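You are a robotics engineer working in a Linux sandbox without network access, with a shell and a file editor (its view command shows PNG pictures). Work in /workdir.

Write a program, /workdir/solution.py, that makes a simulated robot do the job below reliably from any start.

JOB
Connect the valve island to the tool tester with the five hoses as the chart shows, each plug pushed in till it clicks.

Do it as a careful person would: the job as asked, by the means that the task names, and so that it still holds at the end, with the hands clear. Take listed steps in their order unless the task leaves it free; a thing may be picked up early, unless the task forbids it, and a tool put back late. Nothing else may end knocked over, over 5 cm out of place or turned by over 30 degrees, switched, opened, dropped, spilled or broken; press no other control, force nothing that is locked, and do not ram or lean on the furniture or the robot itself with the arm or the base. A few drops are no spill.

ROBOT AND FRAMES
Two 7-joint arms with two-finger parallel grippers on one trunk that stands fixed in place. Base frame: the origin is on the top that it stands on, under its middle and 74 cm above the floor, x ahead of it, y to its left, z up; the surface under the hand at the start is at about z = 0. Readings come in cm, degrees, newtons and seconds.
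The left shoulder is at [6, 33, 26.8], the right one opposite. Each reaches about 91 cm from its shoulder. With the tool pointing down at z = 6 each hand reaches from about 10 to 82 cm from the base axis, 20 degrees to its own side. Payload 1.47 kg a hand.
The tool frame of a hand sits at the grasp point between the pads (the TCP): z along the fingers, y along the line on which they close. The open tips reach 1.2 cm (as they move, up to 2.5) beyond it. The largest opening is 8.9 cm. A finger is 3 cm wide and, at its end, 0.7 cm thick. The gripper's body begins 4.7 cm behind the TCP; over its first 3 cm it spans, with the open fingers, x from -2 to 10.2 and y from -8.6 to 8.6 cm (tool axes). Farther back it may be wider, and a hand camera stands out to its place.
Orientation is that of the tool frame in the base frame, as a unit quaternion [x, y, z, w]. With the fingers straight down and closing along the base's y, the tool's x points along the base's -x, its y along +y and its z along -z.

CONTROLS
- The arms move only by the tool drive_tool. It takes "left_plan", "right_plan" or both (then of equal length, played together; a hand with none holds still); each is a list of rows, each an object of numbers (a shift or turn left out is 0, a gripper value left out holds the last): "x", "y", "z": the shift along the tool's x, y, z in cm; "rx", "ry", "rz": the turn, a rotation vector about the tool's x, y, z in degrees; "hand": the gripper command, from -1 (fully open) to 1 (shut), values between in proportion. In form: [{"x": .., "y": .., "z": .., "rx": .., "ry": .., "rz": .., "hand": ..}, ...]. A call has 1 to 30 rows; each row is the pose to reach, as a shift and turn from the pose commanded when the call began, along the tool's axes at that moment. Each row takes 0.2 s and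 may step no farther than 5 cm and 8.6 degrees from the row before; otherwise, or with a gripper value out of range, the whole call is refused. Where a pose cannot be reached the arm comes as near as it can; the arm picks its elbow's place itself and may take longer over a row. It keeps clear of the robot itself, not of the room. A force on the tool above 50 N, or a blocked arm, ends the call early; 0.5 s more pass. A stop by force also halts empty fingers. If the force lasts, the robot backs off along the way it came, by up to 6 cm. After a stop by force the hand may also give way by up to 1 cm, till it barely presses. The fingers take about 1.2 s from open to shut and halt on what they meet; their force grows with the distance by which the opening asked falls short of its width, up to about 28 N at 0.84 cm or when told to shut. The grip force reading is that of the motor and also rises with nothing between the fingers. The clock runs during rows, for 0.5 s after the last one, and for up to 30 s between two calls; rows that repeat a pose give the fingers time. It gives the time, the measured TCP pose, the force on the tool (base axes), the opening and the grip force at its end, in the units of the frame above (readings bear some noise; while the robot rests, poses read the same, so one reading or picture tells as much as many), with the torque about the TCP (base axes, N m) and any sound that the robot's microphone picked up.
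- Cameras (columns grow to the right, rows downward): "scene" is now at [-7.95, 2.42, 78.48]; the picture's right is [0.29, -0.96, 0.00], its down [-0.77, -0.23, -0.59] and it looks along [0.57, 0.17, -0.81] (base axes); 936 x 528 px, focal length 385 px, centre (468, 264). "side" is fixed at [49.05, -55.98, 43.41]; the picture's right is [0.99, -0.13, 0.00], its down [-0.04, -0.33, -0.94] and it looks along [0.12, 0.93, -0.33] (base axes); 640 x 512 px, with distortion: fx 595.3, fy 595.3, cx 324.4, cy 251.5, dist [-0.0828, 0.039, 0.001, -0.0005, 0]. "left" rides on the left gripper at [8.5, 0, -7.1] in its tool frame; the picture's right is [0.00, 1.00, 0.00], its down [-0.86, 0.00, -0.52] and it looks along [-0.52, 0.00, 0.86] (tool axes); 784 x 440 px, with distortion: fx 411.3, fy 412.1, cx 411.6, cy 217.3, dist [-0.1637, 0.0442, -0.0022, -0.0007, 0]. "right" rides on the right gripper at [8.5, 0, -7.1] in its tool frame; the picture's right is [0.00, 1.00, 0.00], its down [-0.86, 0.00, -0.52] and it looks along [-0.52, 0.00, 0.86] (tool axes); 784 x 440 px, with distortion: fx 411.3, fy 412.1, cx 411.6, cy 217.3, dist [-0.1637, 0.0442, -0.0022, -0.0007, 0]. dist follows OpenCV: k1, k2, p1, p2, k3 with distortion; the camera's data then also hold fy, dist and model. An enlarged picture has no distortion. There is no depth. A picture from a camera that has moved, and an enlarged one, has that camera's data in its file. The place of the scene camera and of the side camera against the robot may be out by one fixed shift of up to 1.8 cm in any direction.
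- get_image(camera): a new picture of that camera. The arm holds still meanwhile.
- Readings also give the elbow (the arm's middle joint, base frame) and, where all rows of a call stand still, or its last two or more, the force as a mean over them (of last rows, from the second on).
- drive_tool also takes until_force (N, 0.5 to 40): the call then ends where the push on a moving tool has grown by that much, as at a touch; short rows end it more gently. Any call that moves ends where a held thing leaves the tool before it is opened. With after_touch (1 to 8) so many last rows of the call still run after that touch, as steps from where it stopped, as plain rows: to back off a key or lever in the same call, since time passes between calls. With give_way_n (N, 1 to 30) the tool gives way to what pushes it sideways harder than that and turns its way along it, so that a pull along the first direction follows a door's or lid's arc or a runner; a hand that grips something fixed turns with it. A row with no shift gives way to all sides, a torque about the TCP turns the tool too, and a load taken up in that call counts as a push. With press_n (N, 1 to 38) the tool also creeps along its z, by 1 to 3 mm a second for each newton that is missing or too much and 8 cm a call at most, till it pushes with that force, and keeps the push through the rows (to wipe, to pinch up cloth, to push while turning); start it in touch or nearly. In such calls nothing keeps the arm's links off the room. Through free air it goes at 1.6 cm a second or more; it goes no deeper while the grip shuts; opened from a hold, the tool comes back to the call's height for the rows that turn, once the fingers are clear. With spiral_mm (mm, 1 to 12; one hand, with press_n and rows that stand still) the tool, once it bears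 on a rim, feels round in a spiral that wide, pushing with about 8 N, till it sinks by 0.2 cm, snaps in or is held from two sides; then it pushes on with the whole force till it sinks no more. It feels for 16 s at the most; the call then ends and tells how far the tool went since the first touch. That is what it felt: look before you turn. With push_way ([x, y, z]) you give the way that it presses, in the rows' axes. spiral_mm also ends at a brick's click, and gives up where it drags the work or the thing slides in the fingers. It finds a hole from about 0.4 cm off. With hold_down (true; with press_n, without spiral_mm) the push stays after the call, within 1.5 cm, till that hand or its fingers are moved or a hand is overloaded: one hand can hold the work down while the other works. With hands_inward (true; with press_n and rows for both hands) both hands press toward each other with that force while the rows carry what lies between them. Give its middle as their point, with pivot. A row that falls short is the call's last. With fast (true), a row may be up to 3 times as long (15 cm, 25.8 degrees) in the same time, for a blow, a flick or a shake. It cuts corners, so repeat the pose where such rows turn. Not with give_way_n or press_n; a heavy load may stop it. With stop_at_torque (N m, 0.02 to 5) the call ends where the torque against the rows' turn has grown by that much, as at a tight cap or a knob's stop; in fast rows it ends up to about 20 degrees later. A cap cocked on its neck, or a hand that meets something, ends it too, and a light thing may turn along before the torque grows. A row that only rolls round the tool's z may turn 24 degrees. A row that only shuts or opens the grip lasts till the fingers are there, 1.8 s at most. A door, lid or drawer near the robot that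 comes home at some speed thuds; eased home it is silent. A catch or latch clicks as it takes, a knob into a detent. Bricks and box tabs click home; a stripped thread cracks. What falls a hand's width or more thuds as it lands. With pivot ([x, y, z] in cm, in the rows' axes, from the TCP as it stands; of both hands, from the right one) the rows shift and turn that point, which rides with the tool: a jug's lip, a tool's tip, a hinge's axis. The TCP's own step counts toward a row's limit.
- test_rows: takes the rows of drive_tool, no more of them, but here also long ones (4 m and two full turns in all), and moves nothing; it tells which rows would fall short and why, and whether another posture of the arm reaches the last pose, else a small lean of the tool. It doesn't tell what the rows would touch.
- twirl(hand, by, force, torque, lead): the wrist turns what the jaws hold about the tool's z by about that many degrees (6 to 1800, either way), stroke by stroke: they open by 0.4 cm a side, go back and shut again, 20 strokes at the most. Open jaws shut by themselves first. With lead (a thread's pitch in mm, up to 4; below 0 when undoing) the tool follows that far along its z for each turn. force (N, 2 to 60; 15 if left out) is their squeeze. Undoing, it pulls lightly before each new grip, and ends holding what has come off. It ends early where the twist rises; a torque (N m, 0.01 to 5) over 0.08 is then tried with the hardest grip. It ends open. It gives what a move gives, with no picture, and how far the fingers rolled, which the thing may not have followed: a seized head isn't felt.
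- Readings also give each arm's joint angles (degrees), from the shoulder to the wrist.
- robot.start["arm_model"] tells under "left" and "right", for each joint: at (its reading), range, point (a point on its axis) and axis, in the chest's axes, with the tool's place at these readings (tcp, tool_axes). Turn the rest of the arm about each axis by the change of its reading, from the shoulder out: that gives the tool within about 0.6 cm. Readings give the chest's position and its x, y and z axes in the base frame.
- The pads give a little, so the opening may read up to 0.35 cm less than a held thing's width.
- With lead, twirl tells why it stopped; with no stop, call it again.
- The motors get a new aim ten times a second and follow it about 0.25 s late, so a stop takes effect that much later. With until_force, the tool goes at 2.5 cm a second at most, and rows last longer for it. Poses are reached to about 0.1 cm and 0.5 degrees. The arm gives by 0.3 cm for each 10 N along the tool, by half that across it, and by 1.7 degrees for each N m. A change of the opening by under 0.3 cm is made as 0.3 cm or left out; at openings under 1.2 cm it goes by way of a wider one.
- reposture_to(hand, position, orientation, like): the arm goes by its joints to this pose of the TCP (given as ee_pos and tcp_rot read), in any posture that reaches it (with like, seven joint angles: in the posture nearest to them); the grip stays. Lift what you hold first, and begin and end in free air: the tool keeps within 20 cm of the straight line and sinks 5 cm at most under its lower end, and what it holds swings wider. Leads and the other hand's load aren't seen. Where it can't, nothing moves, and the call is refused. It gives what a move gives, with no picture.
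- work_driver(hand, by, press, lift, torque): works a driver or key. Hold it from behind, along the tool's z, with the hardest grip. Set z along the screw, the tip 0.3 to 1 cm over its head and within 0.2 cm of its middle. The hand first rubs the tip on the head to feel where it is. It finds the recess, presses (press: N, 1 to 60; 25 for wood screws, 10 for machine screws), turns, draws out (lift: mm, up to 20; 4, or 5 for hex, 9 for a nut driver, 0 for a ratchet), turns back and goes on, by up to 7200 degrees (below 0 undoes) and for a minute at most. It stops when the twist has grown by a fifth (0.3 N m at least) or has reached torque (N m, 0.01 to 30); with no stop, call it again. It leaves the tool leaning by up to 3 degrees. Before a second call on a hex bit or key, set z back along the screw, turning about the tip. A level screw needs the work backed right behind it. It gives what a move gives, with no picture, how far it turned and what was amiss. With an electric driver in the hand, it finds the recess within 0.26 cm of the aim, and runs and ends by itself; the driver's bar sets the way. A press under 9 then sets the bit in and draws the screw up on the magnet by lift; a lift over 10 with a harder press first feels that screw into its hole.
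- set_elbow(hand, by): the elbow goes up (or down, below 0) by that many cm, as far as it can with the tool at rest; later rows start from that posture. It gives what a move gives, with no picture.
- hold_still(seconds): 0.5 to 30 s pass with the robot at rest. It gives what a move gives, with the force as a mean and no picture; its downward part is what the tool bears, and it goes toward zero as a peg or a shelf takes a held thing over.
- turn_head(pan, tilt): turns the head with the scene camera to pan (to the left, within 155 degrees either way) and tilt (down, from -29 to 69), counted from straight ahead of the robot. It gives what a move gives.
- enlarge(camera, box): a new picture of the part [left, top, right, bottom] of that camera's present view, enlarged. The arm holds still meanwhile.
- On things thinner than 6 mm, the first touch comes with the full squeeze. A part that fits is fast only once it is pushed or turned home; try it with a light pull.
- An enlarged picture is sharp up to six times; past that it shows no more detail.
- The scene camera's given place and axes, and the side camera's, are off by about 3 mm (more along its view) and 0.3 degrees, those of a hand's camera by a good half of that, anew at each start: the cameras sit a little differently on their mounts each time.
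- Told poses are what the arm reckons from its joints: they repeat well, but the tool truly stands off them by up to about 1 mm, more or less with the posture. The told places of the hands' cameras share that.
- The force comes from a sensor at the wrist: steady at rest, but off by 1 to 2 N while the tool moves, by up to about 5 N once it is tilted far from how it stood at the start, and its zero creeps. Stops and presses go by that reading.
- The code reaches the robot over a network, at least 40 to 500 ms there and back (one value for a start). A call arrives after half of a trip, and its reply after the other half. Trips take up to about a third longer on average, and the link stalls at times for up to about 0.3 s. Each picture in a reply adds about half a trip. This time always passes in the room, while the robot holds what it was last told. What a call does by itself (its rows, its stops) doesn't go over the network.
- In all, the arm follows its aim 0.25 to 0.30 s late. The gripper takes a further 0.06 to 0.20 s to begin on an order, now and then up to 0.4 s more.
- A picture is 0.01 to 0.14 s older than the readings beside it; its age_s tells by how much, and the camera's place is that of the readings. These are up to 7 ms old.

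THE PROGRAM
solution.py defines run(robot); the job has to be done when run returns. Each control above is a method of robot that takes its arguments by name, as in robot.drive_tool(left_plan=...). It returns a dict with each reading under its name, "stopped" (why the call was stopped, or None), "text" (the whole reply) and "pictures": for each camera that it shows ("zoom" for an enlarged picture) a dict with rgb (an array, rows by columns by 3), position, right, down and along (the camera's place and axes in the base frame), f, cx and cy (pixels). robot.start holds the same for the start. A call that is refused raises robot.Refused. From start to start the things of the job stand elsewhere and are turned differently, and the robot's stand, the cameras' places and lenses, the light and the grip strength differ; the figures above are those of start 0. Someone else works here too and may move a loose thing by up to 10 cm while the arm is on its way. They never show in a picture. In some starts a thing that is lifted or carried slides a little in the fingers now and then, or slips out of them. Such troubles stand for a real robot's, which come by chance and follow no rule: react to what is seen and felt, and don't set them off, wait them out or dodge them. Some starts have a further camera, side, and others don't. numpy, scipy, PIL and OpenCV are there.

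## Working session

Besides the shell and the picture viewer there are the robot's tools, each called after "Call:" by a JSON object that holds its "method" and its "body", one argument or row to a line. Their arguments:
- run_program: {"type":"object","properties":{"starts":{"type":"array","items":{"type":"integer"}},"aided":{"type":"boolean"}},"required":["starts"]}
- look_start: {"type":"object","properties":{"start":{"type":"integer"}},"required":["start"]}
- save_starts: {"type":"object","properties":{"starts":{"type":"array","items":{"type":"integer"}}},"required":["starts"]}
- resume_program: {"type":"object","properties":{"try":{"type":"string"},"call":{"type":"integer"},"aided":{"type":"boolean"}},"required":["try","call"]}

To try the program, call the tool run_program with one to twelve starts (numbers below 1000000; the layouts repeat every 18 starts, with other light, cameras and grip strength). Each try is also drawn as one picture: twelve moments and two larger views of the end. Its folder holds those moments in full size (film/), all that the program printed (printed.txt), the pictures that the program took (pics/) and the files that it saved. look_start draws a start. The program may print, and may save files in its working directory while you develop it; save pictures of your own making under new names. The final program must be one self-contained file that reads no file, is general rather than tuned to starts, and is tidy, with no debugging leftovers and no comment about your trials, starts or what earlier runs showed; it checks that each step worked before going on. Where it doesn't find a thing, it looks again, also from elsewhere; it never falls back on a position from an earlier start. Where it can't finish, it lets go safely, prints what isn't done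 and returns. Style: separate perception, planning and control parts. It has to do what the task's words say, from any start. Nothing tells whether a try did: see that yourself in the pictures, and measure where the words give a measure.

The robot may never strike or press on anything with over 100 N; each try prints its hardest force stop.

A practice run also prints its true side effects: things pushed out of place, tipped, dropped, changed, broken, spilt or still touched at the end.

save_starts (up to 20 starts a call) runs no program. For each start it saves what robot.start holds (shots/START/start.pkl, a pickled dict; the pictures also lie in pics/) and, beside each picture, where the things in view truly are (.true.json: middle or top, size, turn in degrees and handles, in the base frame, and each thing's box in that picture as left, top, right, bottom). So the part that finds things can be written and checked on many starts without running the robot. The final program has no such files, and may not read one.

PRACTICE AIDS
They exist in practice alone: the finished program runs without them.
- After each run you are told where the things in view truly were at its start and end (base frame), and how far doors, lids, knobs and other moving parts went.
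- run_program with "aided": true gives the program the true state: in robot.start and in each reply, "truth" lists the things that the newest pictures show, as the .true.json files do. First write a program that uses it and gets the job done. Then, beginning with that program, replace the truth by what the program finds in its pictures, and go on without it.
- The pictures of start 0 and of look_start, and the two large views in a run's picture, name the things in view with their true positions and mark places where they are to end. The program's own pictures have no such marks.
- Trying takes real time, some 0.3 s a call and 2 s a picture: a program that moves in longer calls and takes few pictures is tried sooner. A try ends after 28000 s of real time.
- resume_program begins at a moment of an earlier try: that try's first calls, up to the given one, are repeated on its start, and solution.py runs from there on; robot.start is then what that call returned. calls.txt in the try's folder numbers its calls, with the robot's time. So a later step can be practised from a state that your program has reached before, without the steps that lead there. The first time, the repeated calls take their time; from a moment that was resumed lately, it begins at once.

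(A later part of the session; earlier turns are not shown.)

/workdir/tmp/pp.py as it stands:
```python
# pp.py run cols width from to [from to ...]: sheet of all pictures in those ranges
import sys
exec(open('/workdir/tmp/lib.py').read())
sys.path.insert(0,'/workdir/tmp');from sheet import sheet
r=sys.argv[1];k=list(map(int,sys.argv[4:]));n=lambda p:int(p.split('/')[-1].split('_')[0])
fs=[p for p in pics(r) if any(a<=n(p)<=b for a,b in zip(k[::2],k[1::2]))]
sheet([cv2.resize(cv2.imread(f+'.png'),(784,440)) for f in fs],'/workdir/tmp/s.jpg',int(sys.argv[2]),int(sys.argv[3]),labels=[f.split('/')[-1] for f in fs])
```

View /workdir/tmp/s.jpg

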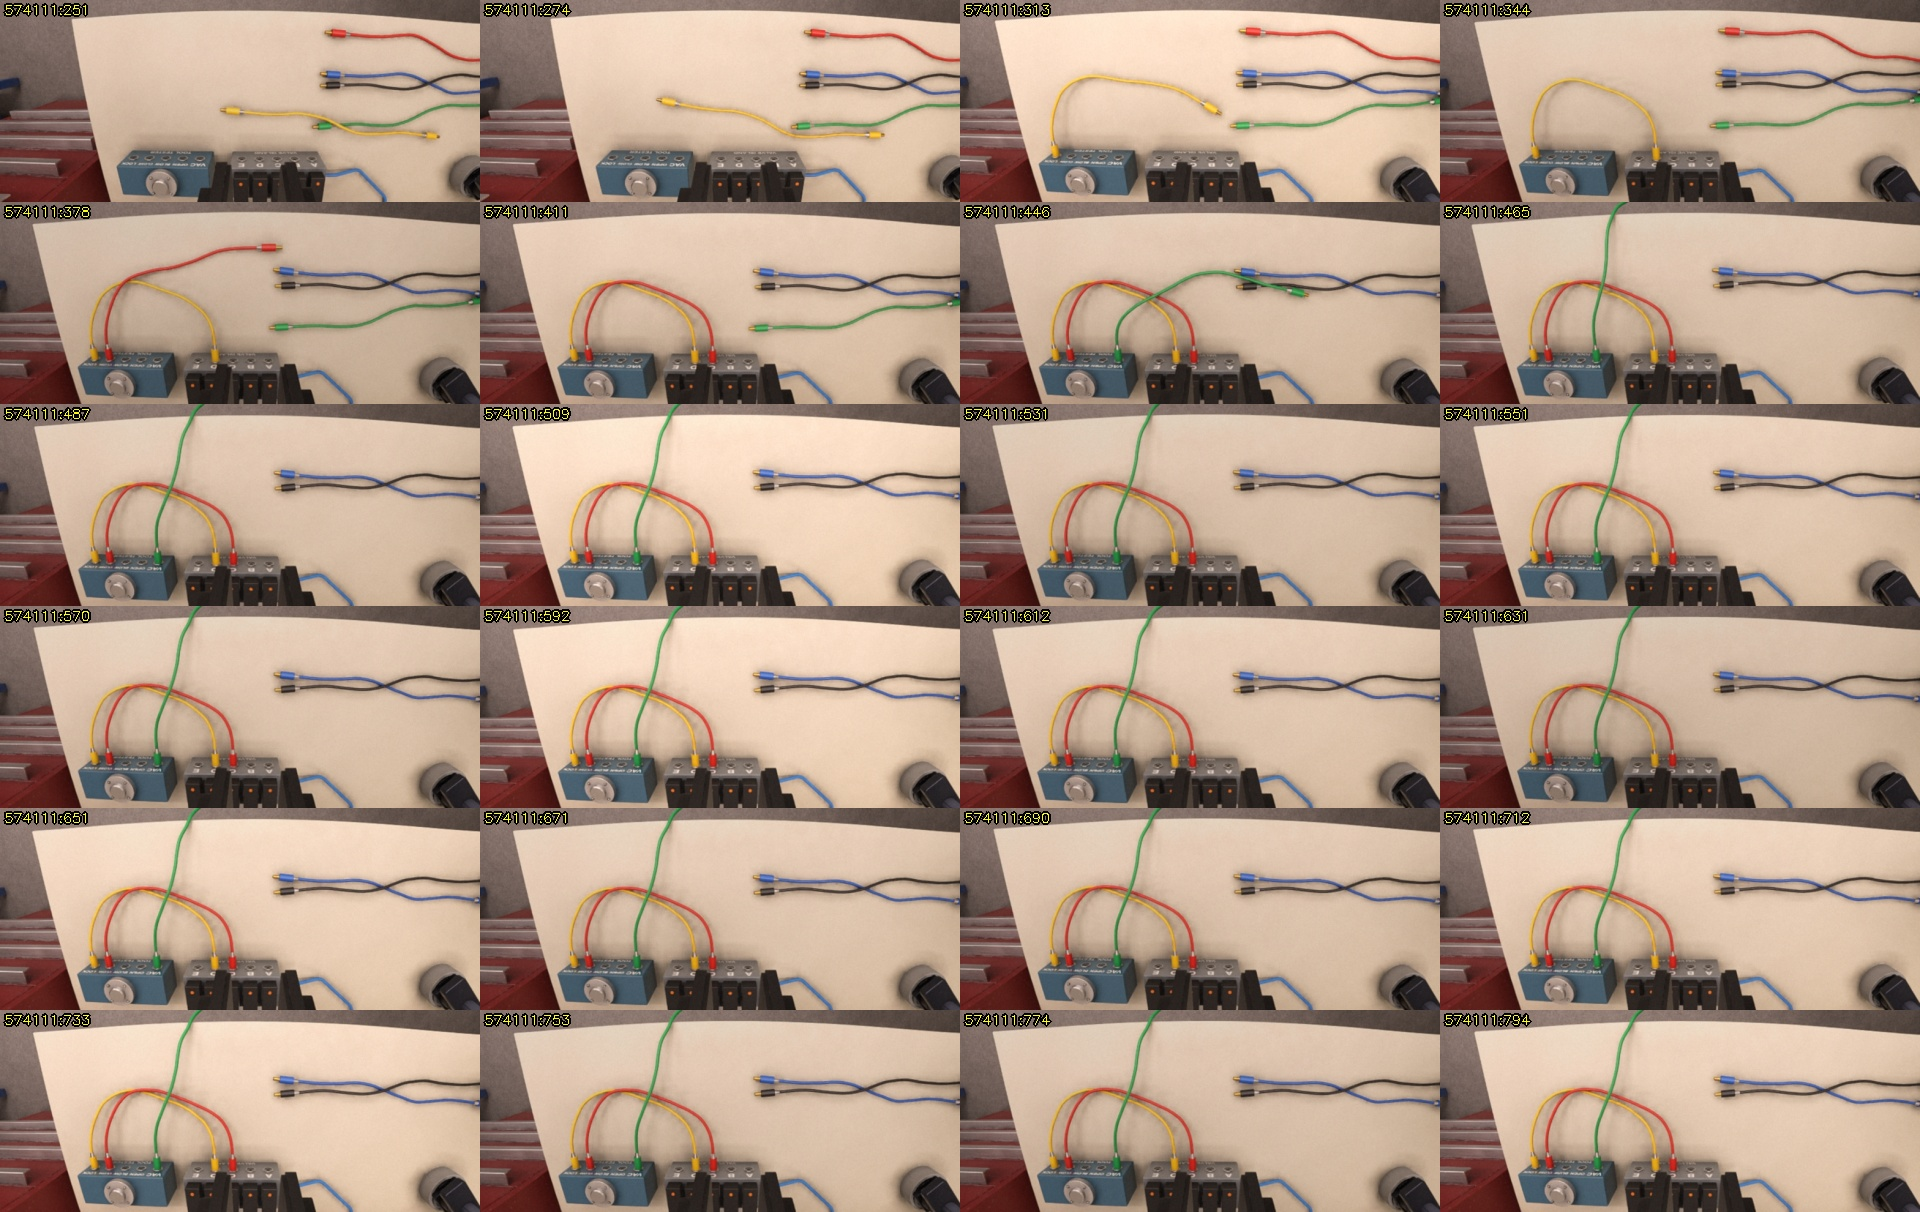

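```bash
cd /workdir && python3 tmp/pp.py 053_start574111 3 640 446 510; sed -n 446,490p runs/053_start574111/calls.txt | tr '\n' ';'; cat tmp/lib.py; cat src/9_dev.py
```

```text
446 571.6 s get_image;447 573.7 s reposture_to;448 573.8 s get_image;449 575.0 s drive_tool;450 576.3 s drive_tool;451 578.7 s drive_tool;452 579.5 s drive_tool;453 580.9 s drive_tool;454 581.9 s drive_tool;455 583.9 s drive_tool;456 586.2 s drive_tool;457 587.4 s drive_tool;458 588.4 s drive_tool;459 589.6 s drive_tool;460 591.0 s drive_tool;461 593.2 s reposture_to;462 593.3 s get_image;463 595.3 s reposture_to;464 595.4 s get_image;465 596.6 s drive_tool;466 598.4 s reposture_to;467 598.5 s get_image;468 600.6 s reposture_to;469 600.7 s get_image;470 602.2 s drive_tool;471 603.4 s drive_tool;472 605.8 s drive_tool;473 606.6 s drive_tool;474 608.0 s drive_tool;475 609.7 s drive_tool;476 611.7 s drive_tool;477 614.1 s drive_tool;478 616.0 s drive_tool;479 617.0 s drive_tool;480 618.3 s drive_tool;481 619.7 s drive_tool;482 621.8 s reposture_to;483 621.9 s get_image;484 623.2 s drive_tool;485 624.4 s reposture_to;486 624.5 s get_image;487 626.6 s reposture_to;488 626.7 s get_image;489 628.2 s drive_tool;490 629.4 s drive_tool;from copy import copy
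import json,cv2,numpy as np,glob,time,pickle
exec(open('/workdir/src/1_geometry.py').read()+open('/workdir/src/2_perception.py').read())
np.set_printoptions(precision=2,suppress=True,linewidth=200)
F=turn_about_z(-45)
def cam(path,rows=None,frame=F):
    c=json.load(open(path+'.json'));c['rgb']=cv2.imread(path+'.png')[:,:,::-1].copy()
    c=Camera(c,frame)
    if rows:c.free_rows=rows
    return c
def pics(run,kind=''): return [p[:-4] for p in sorted(glob.glob(f'/workdir/runs/{run}/pics/*{kind}.png'),key=lambda p:int(p.split('/')[-1].split('_')[0]))]
PAL=np.array([[0,0,255],[0,220,255],[0,180,0],[255,60,0],[0,0,0],[255,255,255]],np.uint8)
def draw(m,plugs):
    im=PAL[m.classes].copy();im[~m.seen]=(200,200,200)
    def px(p): return tuple(int(round(v)) for v in ((p-m.corner)*m.scale)[::-1])
    for p in plugs:
        cv2.polylines(im,[np.array([px(q) for q in p.hose])],False,(255,0,255),1)
        cv2.arrowedLine(im,px(p.middle),px(p.tip+p.direction),(255,0,255),2)
    return im


# ---- development harness ----
import time as _t, pickle as _pk
np.set_printoptions(precision=2, suppress=True, linewidth=220)
_log = open('log.txt', 'w')
def LOG(*a):
    print(*a, file=_log, flush=True)
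class _Spy:
    def __init__(s, r):
        s._r = r; s.start = r.start; s.Refused = r.Refused; s.n = 0; s.job = None
    def __getattr__(s, name):
        f = getattr(s._r, name)
        def g(**kw):
            import sys
            who = []; fr = sys._getframe(1)
            while fr and len(who) < 4: who.append(fr.f_code.co_name); fr = fr.f_back
            who = '<'.join(w for w in who if w not in ('drive', 'reposture'))
            try: r = f(**kw)
            except s.Refused as e:
                s.n += 1; LOG(s.n, 'REFUSED', name, who, e); raise
            s.n += 1
            for t in r.get('truth') or []:
                if 'chart' in str(t.get('name', t)): LOG('   CHART', {k: v for k, v in t.items() if k not in ('name', 'box', 'corners')})
            if 'left_ee_pos' in r and name not in ('get_image', 'enlarge'):
                F = turn_about_z(-45); R = F.T @ Rotation.from_quat(r['left_tcp_rot']).as_matrix()
                std = ('time', 'chest', 'head ', 'left_', 'right_', 'left joints', 'right joints')
                LOG(s.n, r['time'], who, 'p', np.array(r['left_ee_pos']) @ F, 'h%.0f' % heading_of(R[:, 0]), 'F', np.array(r.get('left_mean force', r['left_wrist_force'])) @ F,
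                    'w', r['left_width'], 'q', [int(v) for v in r['left_joint angles']] if name == 'reposture_to' or 'follow' in who else '', *[l for l in r['text'].split('\n') if not l.startswith(std)])
            else: LOG(s.n, name, who)
            return r
        return g
def _wrap(owner, name, show):
    get = (lambda: owner[name]) if isinstance(owner, dict) else (lambda: getattr(owner, name))
    f = get()
    def g(*a, **k):
        r = f(*a, **k); show(r, *a); return r
    if isinstance(owner, dict): owner[name] = g
    else: setattr(owner, name, g)
_PAL = np.array([[0,0,255],[0,220,255],[0,180,0],[255,60,0],[0,0,0],[255,255,255]], np.uint8)
def _show_plugs(r, m, colour, *a):
    LOG('   plugs', COLOURS[colour], [(p.middle.round(2).tolist(), round(heading_of(p.direction)), len(p.hose), round(p.covered, 1)) for p in r])
_wrap(TableMap, 'plugs', _show_plugs)
_wrap(globals(), 'find_port_row', lambda r, *a: LOG('   row', None if r is None else r[[0, 4]].ravel()))
_wrap(globals(), 'refine_port_row', lambda r, *a: LOG('   fine', None if r is None else r[[0, 4]].ravel()))
_wrap(globals(), 'read_chart', lambda r, *a: LOG('   chart', list(r)))
_wrap(globals(), 'match_chart', lambda r, l, ports: LOG('   wiring', r and {COLOURS[c]: [ports.index(p) for p in v] for c, v in r.items()}))
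_wrap(globals(), 'held_tip', lambda r, *a: LOG('   held tip', r))
def _pre(owner, name, show):
    f = owner[name] if isinstance(owner, dict) else getattr(owner, name)
    def g(*a, **k):
        show(*a); return f(*a, **k)
    if isinstance(owner, dict): owner[name] = g
    else: setattr(owner, name, g)
_pre(Job, 'take', lambda j, g: LOG('## take', COLOURS[g.plug.colour], g.spot, 'r%.1f h%.0f' % (g.reach, g.heading), 'roll%.0f' % g.roll if g.roll else '', 'HOIST' if g.hoisted else ''))
_wrap(Job, 'look_again', lambda g, j, g0: LOG('   again', g.spot - g0.spot, 'dh %.1f' % (g.heading - g0.heading)))
_pre(Job, 'connect', lambda j, t, g, p, *a: LOG('   port', j.bench.ports.index(p), p.place))
_wrap(Job, 'connect', lambda r, j, *a: LOG('   aim', j.aim_errors[a[2]]))
_pre(Job, 'see_slide', lambda j, t: LOG('   tip', t))
_wrap(globals(), 'push_home', lambda r, a, t, h: LOG('   pushed', bool(r[0]), '%.2f' % r[1], a.pose.apply(t) - h))
_wrap(globals(), 'plan_lanes', lambda r, *a: LOG('   lanes', {COLOURS[c]: round(float(v), 1) for c, v in r.items()}))
_init = Setback.__init__
def _sb(self, *a): _init(self, *a); LOG('   SETBACK', *a)
Setback.__init__ = _sb
_run = run
def run(robot):
    try: _run(_Spy(robot))
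    except Exception:
        import traceback; LOG(traceback.format_exc()); print('CRASH', traceback.format_exc()[-150:])
_wrap(globals(), 'table_edges', lambda r, *a: LOG('   edges', r))
_pre(Job, 'shift', lambda j, g: LOG('## shift', np.array(g.shift), g.turn))
_wrap(Job, 'inspect', lambda r, *a: LOG('## gaps', [round(float(v), 2) for v in r.values()]))
_pre(Job, 'reseat', lambda j, p, g: LOG('## reseat', j.bench.ports.index(p), g))
_wrap(globals(), 'mount_error', lambda r, *a: LOG('## mount', r))
```

View /workdir/tmp/s.jpg

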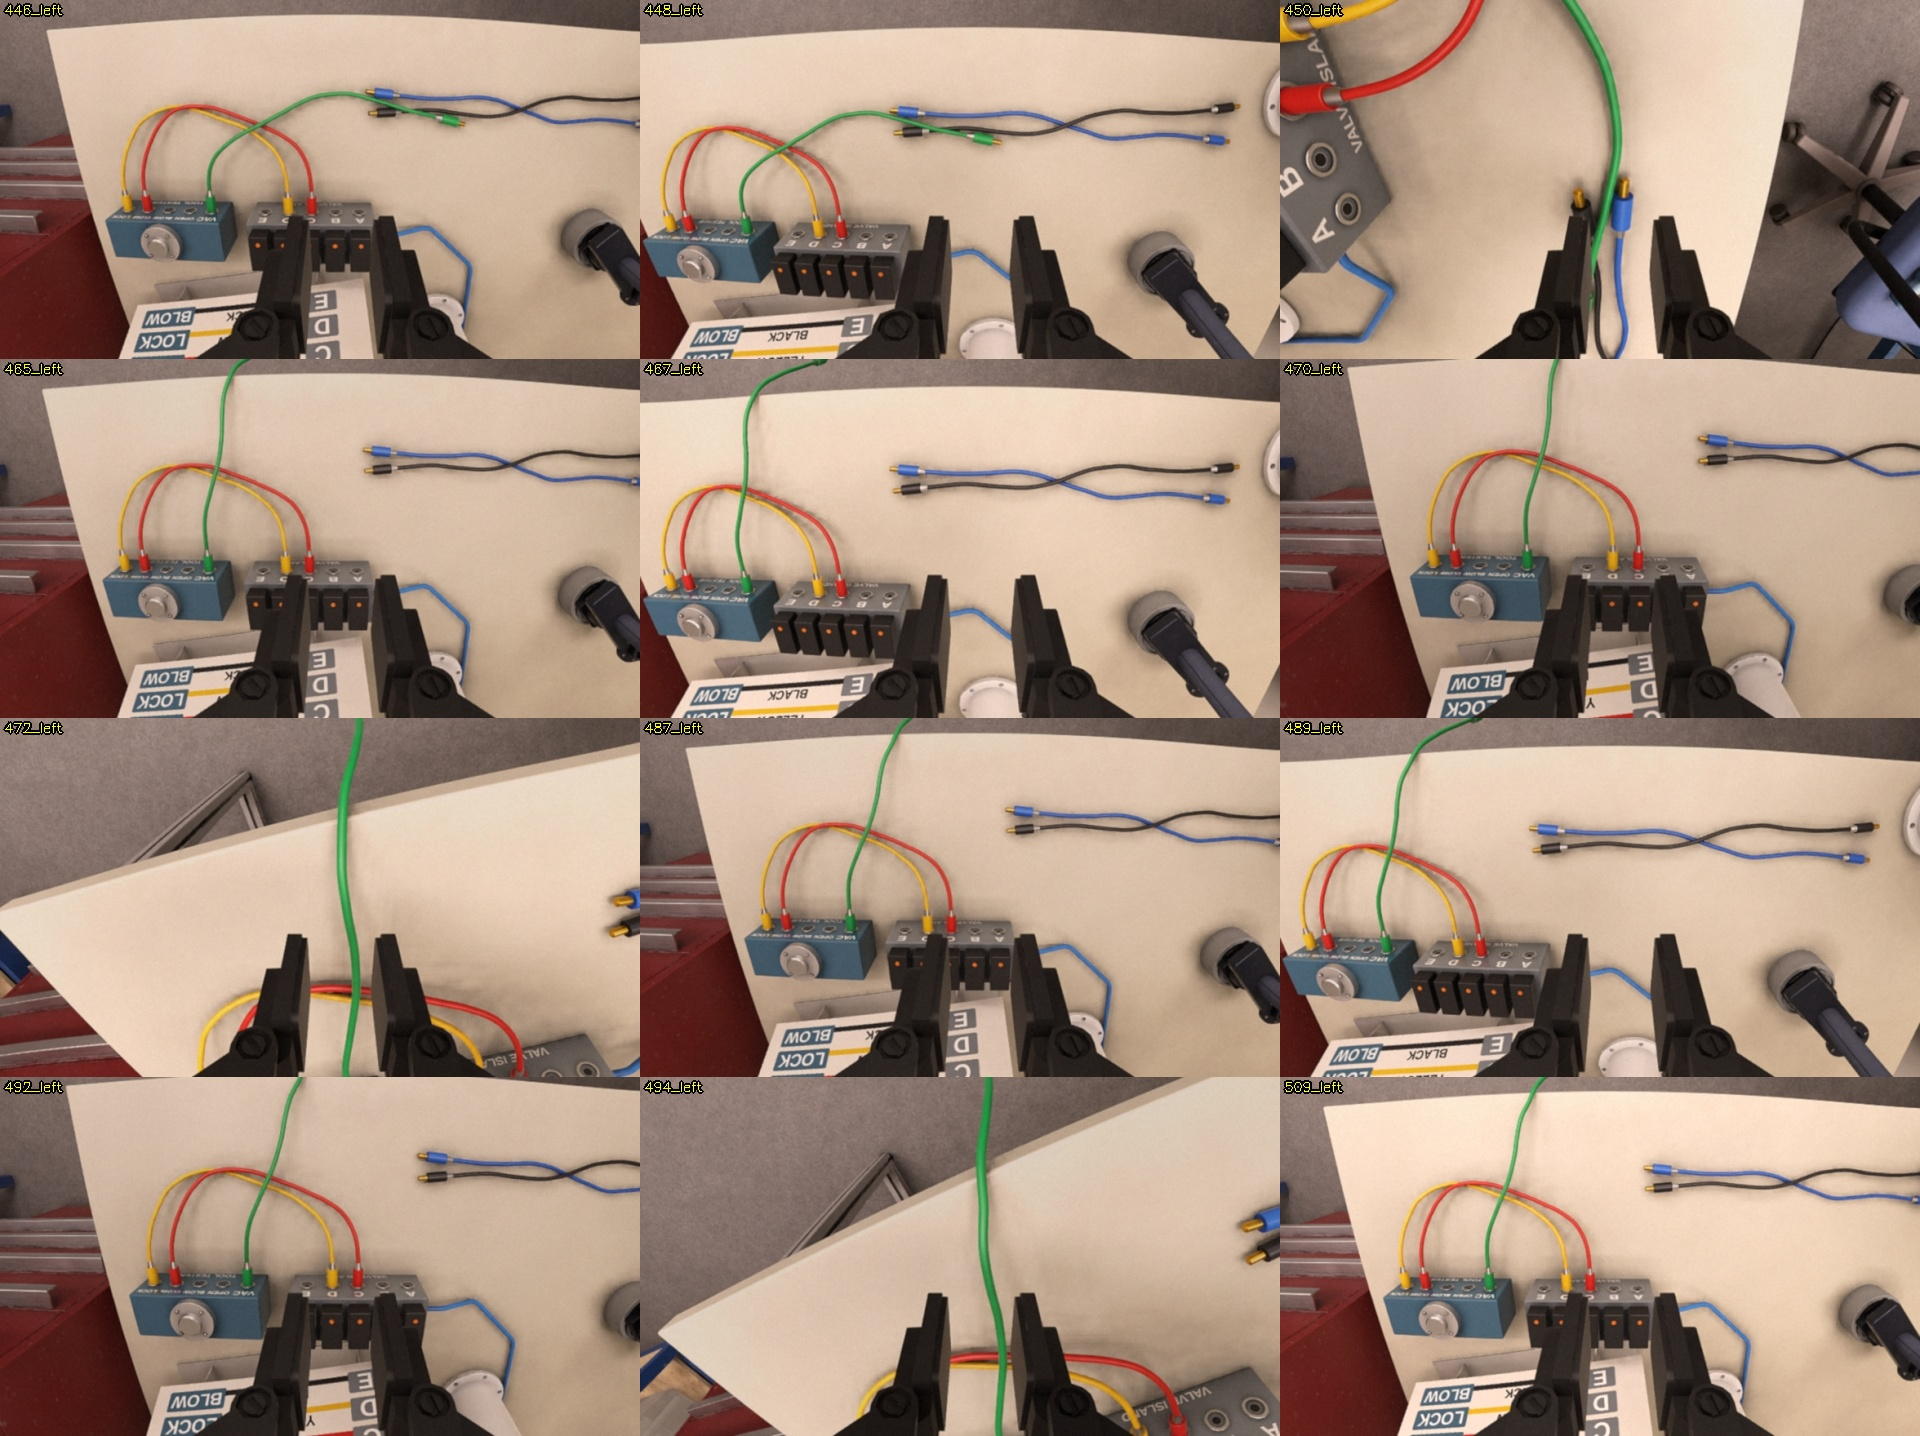

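```bash
cd /workdir && cat src/4_control.py
```

```text
# ----------------------------------------------------------------------------------------------
# Control: the arm
# ----------------------------------------------------------------------------------------------

CRAMPED_Y = 25.0            # nearer than this, the robot's own body may be in the arm's way


class Setback(Exception):
    """A step didn't work out; the job goes on from a new look."""


class Arm:
    """One arm with its hand and its camera, commanded in the bench frame."""

    def __init__(self, robot, side, frame):
        self.robot, self.side, self.frame = robot, side, frame
        self.reply = robot.start
        self.model = ArmModel(robot.start["arm_model"][side], np.array(robot.start["chest position"]))
        self.head = np.array(robot.start["pictures"]["scene"]["position"], float)
        self.picture, self.picture_pose = robot.start["pictures"][side], self.in_base(self.pose)
        self.mount_error = np.zeros(3)
        self.heard_pop = False      # the sound of a plug that leaves its port

    def note(self, reply):
        self.reply = reply
        self.heard_pop |= self.heard("pop")

    def reading(self, name):
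        return np.array(self.reply[f"{self.side}_{name}"], float)

    @property
    def pose(self):
        axes = Rotation.from_quat(self.reading("tcp_rot")).as_matrix()
        return Pose(self.reading("ee_pos") @ self.frame, self.frame.T @ axes)

    @property
    def force(self):
        steady = f"{self.side}_mean force" in self.reply
        return self.reading("mean force" if steady else "wrist_force") @ self.frame

    @property
    def width(self):
        return float(self.reading("width"))

    @property
    def holds_something(self):
        return 0.2 < self.width < 1.62

    def heard(self, *sounds):
        """Whether one of these sounds came during the last move."""
        return any(line.startswith("heard") and sound in line
                   for line in self.reply["text"].splitlines() for sound in sounds)

    def in_base(self, pose):
        return Pose(self.frame @ pose.position, self.frame @ pose.axes)

    def posture(self, pose):
        return plan_posture(self.model, self.in_base(pose), self.head)

    def reaches(self, *poses):
        return all(self.posture(pose) is not None for pose in poses)

    def drive(self, steps, opening=None, **options):
        """One call of rows, each a shift and a turn in the bench frame; tells why it stopped."""
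        axes = self.pose.axes
        rows = [dict(zip(("x", "y", "z", "rx", "ry", "rz"), map(float, np.r_[shift @ axes, turn @ axes])))
                for shift, turn in steps]
        if opening is not None:
            rows[0]["hand"] = float(np.clip(1 - 2 * opening / FULL_OPENING, -1, 1))
        self.note(self.robot.drive_tool(**{f"{self.side}_plan": rows}, **options))
        return self.reply["stopped"]

    def nudge(self, shift, step=1.0, **options):
        """Shift the tool from its commanded pose, which also holds under a load."""
        count = max(1, int(np.ceil(np.linalg.norm(shift) / step)))
        return self.drive([(np.asarray(shift, float) * (i + 1) / count, np.zeros(3)) for i in range(count)], **options)

    def grip(self, opening):
        self.nudge(np.zeros(3), opening=opening)

    def follow(self, *poses, step=3.0, opening=None):
        """Take the unloaded tool through some poses in straight lines."""
        path = waypoints(self.pose, poses, step, 7.5)
        for first in range(0, len(path), 30):
            start = self.pose
            stopped = self.drive([(pose.position - start.position,
                                   Rotation.from_matrix(pose.axes @ start.axes.T).as_rotvec(degrees=True))
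                                  for pose in path[first:first + 30]], opening)
            if stopped:
                raise Setback(f"a move was stopped: {stopped}")
        if np.linalg.norm(self.pose.position - path[-1].position) > 1.0:
            raise Setback("a move fell short")

    def reposture(self, pose, joints):
        """Go by the joints to a pose of the base frame."""
        self.note(self.robot.reposture_to(hand=self.side, position=pose.position.tolist(), like=joints.tolist(),
                                          orientation=Rotation.from_matrix(pose.axes).as_quat().tolist()))

    def travel(self, pose):
        """Go through free air to a pose, with the elbow away from the chart if the joints can take it there."""
        joints = self.posture(pose)
        if joints is None:
            raise Setback("a pose is out of reach")
        sweep = np.linspace(self.reading("joint angles"), joints, 9)
        heights = [self.model.chain(angles)[2].position[2] for angles in sweep]
        if min(heights) < min(heights[0], heights[-1], 10.0) - 2.0:
            return self.follow(pose)
        try:
            self.reposture(self.in_base(pose), joints)
        except self.robot.Refused:
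            self.follow(pose)
        if self.reply["stopped"]:
            raise Setback(f"a move was stopped: {self.reply['stopped']}")

    def glide(self, *poses):
        """Go low over the table in short planned moves; near the robot the arm's own choice of posture jams it."""
        for pose in waypoints(self.pose, poses, 7.0, 25.0):
            self.travel(pose)

    def rise(self, height, opening=None):
        """Lift the tool to that height, if it is lower: straight up, or away from the robot if that is in the way."""
        pose = self.pose
        if pose.position[2] < height - 0.5 or opening is not None:
            goal = pose.shifted(UP * max(height - pose.position[2], 0))
            try:
                self.follow(goal, opening=opening)
            except Setback:
                self.follow(goal.shifted([2.0, max(CRAMPED_Y - pose.position[1], 0), 0.0]))

    def look(self, past_fingers=False):
        """A picture from the hand camera; its free view ends where the fingers begin, unless told."""
        self.picture = self.robot.get_image(camera=self.side)["pictures"][self.side]
        self.picture_pose = self.in_base(self.pose)
        camera = Camera(self.picture, self.frame, self.pose.axes @ self.mount_error)
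        if not past_fingers:
            finger_end = FINGER_END - 1.3 * (self.width / FULL_OPENING) ** 3
            camera.free_rows = camera.project(self.pose.apply([FINGER_HALF_WIDTH + 0.2, 0, finger_end + 0.1]))[1]
        return camera

    def zoom(self, points):
        """An enlarged picture of some points."""
        in_tool = (np.asarray(points) - self.pose.position) @ self.pose.axes
        camera = Camera(self.picture, np.eye(3))
        pixels, size = camera.project(self.picture_pose.apply(in_tool)), np.array(camera.rgb.shape[1::-1])
        half = np.clip((np.ptp(pixels, axis=0) / size).max(), 1 / 6, 0.95) * size / 2
        middle = np.clip((pixels.min(axis=0) + pixels.max(axis=0)) / 2, half, size - half)
        box = [int(value) for value in np.r_[middle - half, middle + half]]
        picture = self.robot.enlarge(camera=self.side, box=box)["pictures"]["zoom"]
        return Camera(picture, self.frame, self.pose.axes @ self.mount_error)


# ----------------------------------------------------------------------------------------------
# Control: taking, laying down and pushing in
# ----------------------------------------------------------------------------------------------

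ARM_GIVE = 0.03             # cm for each newton along the fingers
PUSH_LIMIT = 33.0
HOVER = 10.0
HELD_WIDTHS = {BODY_WIDTH: (1.2, 1.62), NIPPLE_WIDTH: (0.45, 0.9), HOSE_WIDTH: (0.35, 0.635)}


def touch_down(arm, pose):
    """Bring the fingers down on the table at a pose, and ease off; tells the TCP's height at the touch."""
    arm.follow(pose.backed(1.6), step=2.5)
    free = arm.force[2]
    arm.nudge(2.1 * pose.axes[:, 2], step=0.25, until_force=4.0)
    height = arm.pose.position[2]
    arm.nudge(UP * (0.12 + ARM_GIVE * max(arm.force[2] - free, 0)))
    if height > pose.position[2] + 0.25:
        raise Setback("the fingers came down on something")
    return height


def close_on(arm, grasp):
    """Slide the fingers in and shut them; a rolled hand follows its lower finger down."""
    if grasp.lead_in:
        arm.nudge(np.r_[-grasp.lead_in * grasp.direction, 0.15], step=0.4)
    sink = abs(np.sin(np.radians(grasp.roll))) * ((grasp.opening - grasp.width) / 2 + 0.2)
    arm.nudge(-sink * UP, opening=0.0)
    check_hold(arm, grasp)


def check_hold(arm, grasp):
    least, most = HELD_WIDTHS[grasp.width]
    if not least < arm.width < most:
        raise Setback(f"the fingers read {arm.width:.2f} cm")


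def lay_down(arm, height, opening):
    """Lower the tool toward that height, or till it touches, and let go; a springy hose needs a wide opening."""
    if arm.pose.position[2] > height:
        arm.nudge(UP * (height - arm.pose.position[2]), until_force=5.0)
    arm.grip(opening)
    arm.nudge(1.2 * UP)
    arm.grip(4.2)


def push_home(arm, tip, hole, entered=False):
    """Push the held plug at a hole, yielding sideways. Tells whether it clicked, and how far it sank."""
    free, clicked, touch = arm.force, False, None
    step = np.array([-0.6, 0.0, 0.0])
    for _ in range(26):
        arm.nudge(step, step=0.25)
        load = arm.force - free
        depth = hole[0] - arm.pose.apply(tip)[0]
        if touch is None and load[0] > 2.5:
            touch = depth
        sunk = 0.0 if touch is None else depth - touch
        clicked = arm.heard("snap", "click")
        on_face = not entered and load[0] > 12.0 and sunk < 0.25 and depth < 0.8
        if clicked or on_face or load[0] > PUSH_LIMIT or depth > 2.6 or arm.reply["stopped"]:
            break
        advance = 0.15 if np.linalg.norm(load[1:]) > 4.0 else 0.3
        step = np.array([-advance, 0.015 * load[1], 0.015 * load[2] - (0.15 * advance if load[0] > 2.5 else 0)])
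    unload(arm, free)
    return clicked and holds_fast(arm, free), sunk


def unload(arm, free):
    """Give way till the tool bears no more than it did in free air."""
    for _ in range(4):
        load = arm.force - free
        if np.linalg.norm(load) < 2.5:
            break
        arm.nudge(load * (0.052, 0.02, 0.02) + UP * 0.008 * load[0], step=0.5)


def holds_fast(arm, free):
    """Try a seated plug with a light pull."""
    seat = arm.pose.position[0]
    pull = np.array([0.33 + 0.065 * np.clip(arm.force[0] - free[0], -2.0, 4.0), 0.0, 0.0])
    arm.nudge(pull)
    fast = free[0] - arm.force[0] > 2.0 and arm.pose.position[0] - seat < 0.25
    arm.nudge([-0.3, 0, 0])
    return fast
```

```bash
cd /workdir && ls tmp/*.py | tr '\n' ' '; sed -n 1,400p src/2_perception.py | grep -n -E "^(class|def|    def) " | tr '\n' ';' | cut -c1-3500; sed -n '/^class Bench/,/^class [A-Z]/p' src/*.py | head -70
```

```text
tmp/P_old.py tmp/base.py tmp/c1.py tmp/e1.py tmp/e2.py tmp/e3.py tmp/e4.py tmp/e5.py tmp/e6.py tmp/ed.py tmp/flips.py tmp/k2.py tmp/kin.py tmp/lay.py tmp/lib.py tmp/mkx.py tmp/names.py tmp/old_perception.py tmp/peek.py tmp/pp.py tmp/pv.py tmp/res.py tmp/sheet.py tmp/sv.py tmp/t1.py tmp/t10.py tmp/t11.py tmp/t12.py tmp/t13.py tmp/t14.py tmp/t15.py tmp/t16.py tmp/t17.py tmp/t18.py tmp/t2.py tmp/t20.py tmp/t21.py tmp/t22.py tmp/t23.py tmp/t24.py tmp/t25.py tmp/t26.py tmp/t27.py tmp/t28.py tmp/t29.py tmp/t3.py tmp/t30.py tmp/t31.py tmp/t32.py tmp/t33.py tmp/t34.py tmp/t4.py tmp/t40.py tmp/t41.py tmp/t42.py tmp/t5.py tmp/t6.py tmp/t60.py tmp/t61.py tmp/t62.py tmp/t63.py tmp/t64.py tmp/t7.py tmp/t8.py tmp/t9.py tmp/t_map.py tmp/ut.py tmp/x1.py tmp/x2.py tmp/x3.py tmp/x4.py tmp/x5.py 14:def disc(diameter):;19:def opened(mask, diameter):;23:def closed(mask, diameter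):;27:def white_of(colours):;40:def balanced(colours, white, seen, reach):;53:def classify(relative, level=1.0):;75:def mount_error(cameras, hand):;103:class Port:;108:def ring_match(camera, x, ys, zs):;124:def ring_volume(cameras, xs, ys, zs):;129:def square_ring_row(cameras, known):;147:def find_port_row(cameras, known):;157:def refine_port_row(cameras, row):;175:def squaring_turn(rows):;180:def lettering(patch):;196:def port_label(camera, place, pitch):;202:def label_likeness(one, other):;206:def plug_gap(camera, port, colour, white):;222:def box_corners(mask):;230:def is_box(mask):;236:def chart_label(colours, mask):;246:def read_chart(camera, middle):;271:def is_legible(labels, ports):;275:def match_chart(lines, ports):;292:class Bench:;295:    def __init__(self, rows, post):;307:    def row_of(self, port):;310:    def inside_table(self, points):;314:    def shows(self, points, eye):;323:    def clearance(self, points):;330:class Plug:;338:    def tip(self):;342:    def is_far_end(self):;347:def patch_points(along, across):;352:def placed(points, middle, direction):;358:class TableMap:;371:    def __init__(self, camera, bench, corner, size, scale):;388:    def read(self, layer, points, order=1):;392:    def sees(self, points):;395:    def others(self, colour, points):;399:    def plug_score(self, colour, middles, directions):;
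class Bench:
    """What stands fixed: the two boxes with their ports, the table and the idle arm's post."""

    def __init__(self, rows, post):
        self.rows, self.post = rows, post
        self.ports = [port for row in rows for port in row]
        self.face = max(port.place[0] for port in self.ports)
        self.first, self.last = self.ports[0].place[1], self.ports[-1].place[1]
        self.blocks = []
        for row in rows:
            (x, left, z), right = row[0].place, row[-1].place[1]
            self.blocks.append(np.array([[x - 10, left - 2.4, -5], [x + 0.1, right + 2.4, z + 4.0]]))
            self.blocks.append(np.array([[x - 10, left - 1.6, -5], [x - 0.5, right + 1.6, z + 7.3]]))
        self.front = self.end = np.inf      # the table's edges in x and in y

    def row_of(self, port):
        return next(row for row in self.rows if port in row)

    def inside_table(self, points):
        """How far points lie within the table's edges."""
        return ((self.front, self.end) - np.asarray(points)[..., :2]).min(axis=-1)

    def shows(self, points, eye):
        """Which points are on the table, and not behind a box as seen from an eye."""
        shown = (self.inside_table(points) > -0.5) & (points[..., 0] > self.face - 6)
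        for block in self.blocks:
            entry, leave = (block[:, None, None] - eye) / (points - eye + 1e-9)
            entry, leave = np.minimum(entry, leave).max(axis=-1), np.maximum(entry, leave).min(axis=-1)
            shown &= entry > np.minimum(leave, 1.0)
        return shown

    def clearance(self, points):
        """The least distance from some points to the boxes."""
        return min(np.linalg.norm(np.maximum(np.maximum(low - points, points - high), 0), axis=-1).min()
                   for low, high in self.blocks)


@dataclass(eq=False)
class Plug:
```

```bash
cd /workdir && sed -n '/^class TableMap/,/^def /p' src/2_perception.py
```

```text
class TableMap:
    """The table as seen from straight above, with each spot's colour."""

    TRACE_STEP = 0.4
    BODY = patch_points((-1.3, 1.3, 9), (-0.58, -0.3, 0.3, 0.58))
    NIPPLE = patch_points((1.95, 2.5, 3), (-0.15, 0.15))
    TAIL = patch_points((-4.4, -2.9, 4), (-0.12, 0.12))
    AHEAD = patch_points((3.3, 4.5, 4), (-0.12, 0.12))
    FERRULE = patch_points((-2.05, -1.85, 2), (-0.1, 0.1))
    AROUND = np.vstack([patch_points((-1.1, 1.1, 4), (-0.92, 0.92)),
                        patch_points((1.7, 2.0, 2), (-0.58, 0.58)),
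                        patch_points((-2.0, -1.7, 2), (-0.62, 0.62))])

    def __init__(self, camera, bench, corner, size, scale):
        self.corner, self.scale, self.eye = np.asarray(corner, float), scale, camera.position
        xs, ys = (np.arange(int(length * scale)) / scale for length in size)
        points = grid([*self.corner, BODY_WIDTH / 2], [1, 0, 0], xs, [0, 1, 0], ys)
        colours, seen = camera.sample(points)
        self.seen = seen & bench.shows(points, camera.position)
        self.on_table = bench.inside_table(points) > 0.3
        white = white_of(colours[self.seen] if self.seen.any() else colours)
        classes = np.where(self.seen, classify(*balanced(colours, white, self.seen, 3.5 * scale)), PLAIN)
        # Thin dark lines are shadows, and thin pale lines in black are highlights.
        black = closed(opened(classes == BLACK, 0.3 * scale), 0.7 * scale)
        self.classes = np.where(np.isin(classes, (BLACK, PLAIN)), np.where(black, BLACK, PLAIN), classes)
        self.bulky = opened(self.classes != PLAIN, 1.05 * scale)
        self.layers = [ndimage.gaussian_filter((self.classes == colour).astype(np.float32), 0.09 * scale)
                       for colour in range(len(COLOURS))]
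        self.things = sum(self.layers)

    def read(self, layer, points, order=1):
        indices = np.moveaxis((np.asarray(points) - self.corner) * self.scale, -1, 0)
        return ndimage.map_coordinates(layer, indices, order=order, output=float)

    def sees(self, points):
        return self.read(self.seen, points, order=0) > 0

    def others(self, colour, points):
        """How far each point is taken up by something of another colour."""
        return self.read(self.things, points) - self.read(self.layers[colour], points)

    def plug_score(self, colour, middles, directions):
        def share(layer, points):
            return self.read(layer, placed(points, middles, directions)).mean(axis=-1)

        own = self.layers[colour]
        body = 0.7 * share(own, self.BODY) + 0.3 * share(self.things, self.BODY)
        return (body - 0.7 * share(own, self.AROUND) + 0.25 * share(self.layers[BRASS], self.NIPPLE)
                + 0.15 * share(own, self.TAIL) - 0.15 * share(own, self.FERRULE) - 0.3 * share(own, self.AHEAD))

    def fit_plug(self, colour, middle):
        """The best fit of a plug near a place: its score and the plug."""
        heading, score = 0.0, 0.0
        for reach, turn, turns in ((0.6, 180.0, 31), (0.24, 12.0, 9), (0.08, 4.0, 9)):
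            steps = np.linspace(-reach, reach, 7)
            dx, dy, dh = (part.ravel() for part in np.meshgrid(steps, steps, np.linspace(-turn, turn, turns)))
            middles = middle + np.column_stack([dx, dy])
            scores = self.plug_score(colour, middles, direction_of(heading + dh).T)
            best = scores.argmax()
            middle, heading, score = middles[best], heading + dh[best], scores[best]
        return score, Plug(colour, middle, direction_of(heading))

    def seated_plug(self, colour, port):
        """The plug in a port, at the place on the map where it shows."""
        middle = port.place + (BODY_LENGTH / 2, 0, 0)
        sight = (middle - self.eye) / (middle - self.eye)[2]
        return Plug(colour, (middle + sight * (BODY_WIDTH / 2 - middle[2]))[:2], np.array([-1.0, 0.0]))

    def plugs(self, colour, seated=()):
        """The loose plugs of one colour that lie in view, each with its hose traced."""
        bulk = ndimage.gaussian_filter(self.layers[colour], 0.5 * self.scale)
        peaks = (bulk == ndimage.maximum_filter(bulk, int(1.5 * self.scale))) & (bulk > 0.52) & self.on_table
        peaks = sorted(np.argwhere(peaks), key=lambda peak: -bulk[tuple(peak)])[:8]
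        fits = [self.fit_plug(colour, self.corner + peak / self.scale) for peak in peaks]
        found = []
        for score, plug in sorted(fits, key=lambda fit: -fit[0]):
            taken = [point for other in found for point in (other.middle, *other.hose[:-15])]
            apart = (all(np.linalg.norm(plug.middle - point) > 1.3 for point in taken)
                     and all(np.linalg.norm(plug.middle - other.middle) > 3.5 for other in seated))
            if score > 0.75 and apart and len(found) + len(seated) < 2:
                self.trace(plug)
                found.append(plug)
        return found

    def trace(self, plug):
        """Follow a plug's hose as far as it is in view, also under other hoses."""
        own = self.layers[plug.colour]
        point, heading = plug.middle - 2.4 * plug.direction, heading_of(-plug.direction)
        turns, ahead = np.arange(-16.0, 16.1, 2.0), np.array([0.4, 0.9, 1.4, 2.0])
        path, last_seen = [point], 0
        while len(path) * self.TRACE_STEP < HOSE_LENGTH - 5 and (len(path) - last_seen) * self.TRACE_STEP < 8:
            directions = direction_of(heading + turns).T
            points = placed(np.array([(a, b) for a in ahead for b in (-0.2, 0, 0.2)]), point, directions)
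            scores = (self.read(own, points) + 0.2 * self.read(self.things, points)).mean(axis=-1)
            best = np.argmax(scores - 0.004 * np.abs(turns))
            point, heading = point + self.TRACE_STEP * directions[best], heading + turns[best]
            path.append(point)
            if self.read(own, [point])[0] > 0.5:
                last_seen = len(path)
        plug.hose = np.array(path[:max(last_seen, 1)])
        plug.covered = self.TRACE_STEP * float((self.others(plug.colour, plug.hose) > 0.5).sum())

    def hose_at(self, colour, spot):
        """The middle and the direction of a hose near a spot, or None."""
        points = self.corner + np.argwhere(self.classes == colour) / self.scale
        for _ in range(2):
            near = points[np.linalg.norm(points - spot, axis=1) < 1.9]
            if not 1.0 < len(near) / self.scale ** 2 < 3.4:
                return None
            spot = near.mean(axis=0)
        direction = np.linalg.eigh(np.cov(near.T))[1][:, 1]
        slant = (spot - self.eye[:2]) / self.eye[2]
        return spot + slant * (BODY_WIDTH - HOSE_WIDTH) / 2, direction


def table_edge(camera, origin, outward, along):
```

```bash
cd /workdir && cat tmp/res.py; cat tmp/t64.py | head -40; grep -l "## shift" runs/05[0-2]*/log.txt runs/035*/log.txt | wc -l; sed -n 1,60p src/1_geometry.py
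```

```text
# res.py RUN CALL [steps]: writes tmp/x3.py, which rebuilds the job's state at that call, and builds
import re,sys,pickle,subprocess,numpy as np
run,call=sys.argv[1],int(sys.argv[2]);steps=int(sys.argv[3]) if len(sys.argv)>3 else 90
s=open(f'/workdir/runs/{run}/log.txt').read();s=s[:re.search(rf'\n{call+1} ',s).start()]
num=lambda t:[float(v) for v in re.findall(r'-?\d+\.?\d*(?:e-?\d+)?',t.replace('float64',''))]
fine=sorted([num(x) for x in re.findall(r'   fine \[(.*)\]',s)],key=lambda r:r[1])
conn=[int(b[0]) for b in s.split('\n   port ')[1:] if 'pushed True' in b]
st=pickle.load(open(f'/workdir/shots/{int(run.split("start")[1])%18}/start.pkl','rb'))
lanes=re.findall(r'   lanes (.*)',s)[-1]
open('/workdir/tmp/x3.py','w').write(f'''
MOST_STEPS={steps}
_ji=Job.__init__
def _resume(self,robot):
    robot.start={{'arm_model':{st['arm_model']!r},**robot.start,'pictures':{{'scene':{{'position':{list(map(float,st['pictures']['scene']['position']))}}},'left':None,'right':None}}}}
    _ji(self,robot)
    self.arm.mount_error=np.array({num(re.search(r'## mount (.*)',s)[1])})
    self.bench=Bench([[Port(p) for p in np.linspace(r[:3],r[3:],5)] for r in {fine}],np.array([27.6,-19,0]))
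    self.bench.front,self.bench.end={num(re.search(r'   edges (.*)',s)[1])}
    P=self.bench.ports
    self.wiring={{COLOURS.index(c):[P[i] for i in v] for c,v in dict(blue=[6,0],green=[5,1],red=[8,2],yellow=[9,3],black=[7,4]).items()}}
    self.connected={{P[i] for i in {conn}}};self.seated=set(self.connected)
    self.lanes={{COLOURS.index(c):v for c,v in {lanes}.items()}}
    self.aim_errors=dict.fromkeys(P,np.array({num((re.findall(r'   aim (.*)',s) or ['-0.1 0 -0.08'])[-1])}))
Job.__init__=_resume
''')
subprocess.run(['/workdir/mk.sh','tmp/x3.py'])
import pickle
exec(open('/workdir/solution.py').read().split('def run(robot)')[0])
st=pickle.load(open('/workdir/shots/3/start.pkl','rb'))
class R: start=st
for h in (-45,-52,-38):
    arm=Arm(R,'left',turn_about_z(h))
    print(h,[((x,y),arm.reaches(Pose.viewing((x - 7, y, 24), 42), Pose.viewing((x, y, 19), 62))) for x,y in SEARCH_STATIONS])
arm=Arm(R,'left',turn_about_z(-45))
for first in (38.3,43.3,48.3):
    m=np.array([6.8,first+18.7,0])
    print(first,[arm.reaches(Pose.viewing(m+o,t,h)) for *o,t,h in CHART_VIEWS])
    for f in (first,first+23):
        for ports in ([0],[4],[0,1,2,3,4]):
            mid=np.array([6.8,f+3.6*np.mean(ports),4.25])
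            print('  insp',mid[1],[arm.reaches(Pose.viewing(mid+o,t)) for o,t in INSPECTION_VIEWS],end='')
    print()
    print('  surveys',[arm.reaches(Pose.viewing(np.array([29.8,first+d,50])+s,21)) for d in (3,12) for s in SURVEY_SHIFTS])
35
"""Connect the valve island to the tool tester with five hoses, as the chart shows.

The left arm does the work and its hand camera does the looking. It finds the ports and reads
their labels and the chart, draws the hoses aside into lanes, so that no finished loop comes to
lie on a loose hose, and then pushes each hose's plugs into their ports till they click.

Lengths are in cm, angles in degrees and forces in newtons. Places are given in the bench frame:
the base frame turned about z, so that x points out of the ports and y along their row.
"""
from collections import Counter
from contextlib import suppress
from copy import copy
from dataclasses import dataclass, field, replace
from itertools import chain

import cv2
import numpy as np
from scipy import ndimage
from scipy.optimize import linear_sum_assignment
from scipy.spatial.transform import Rotation

# The parts.
HOSE_COUNT = 5
HOSE_LENGTH = 47.0          # between the middles of its plugs
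HOSE_WIDTH = 0.6
NIPPLE_LENGTH = 1.3
NIPPLE_WIDTH = 0.7
BODY_LENGTH = 2.7
BODY_WIDTH = 1.44
RING_RADII = (0.73, 1.0)    # the steel ring round a port
RING_HEIGHT = 0.3
HOLE_RADIUS = 0.37

# The hand.
FULL_OPENING = 8.9
FINGER_END = 2.5            # how far nearly shut fingers reach beyond the TCP
FINGER_HALF_WIDTH = 1.5
FINGER_THICKNESS = 0.7
CAMERA_PLACE = np.array([8.5, 0.0, -7.1])
CAMERA_TILT = 31.1

UP = np.array([0.0, 0.0, 1.0])


# ----------------------------------------------------------------------------------------------
# Geometry
# ----------------------------------------------------------------------------------------------

def turn_about_z(angle):
    return Rotation.from_euler("z", angle, degrees=True).as_matrix()


def direction_of(heading):
    return np.array([np.cos(np.radians(heading)), np.sin(np.radians(heading))])


def heading_of(direction):
    return float(np.degrees(np.arctan2(direction[1], direction[0])))
```

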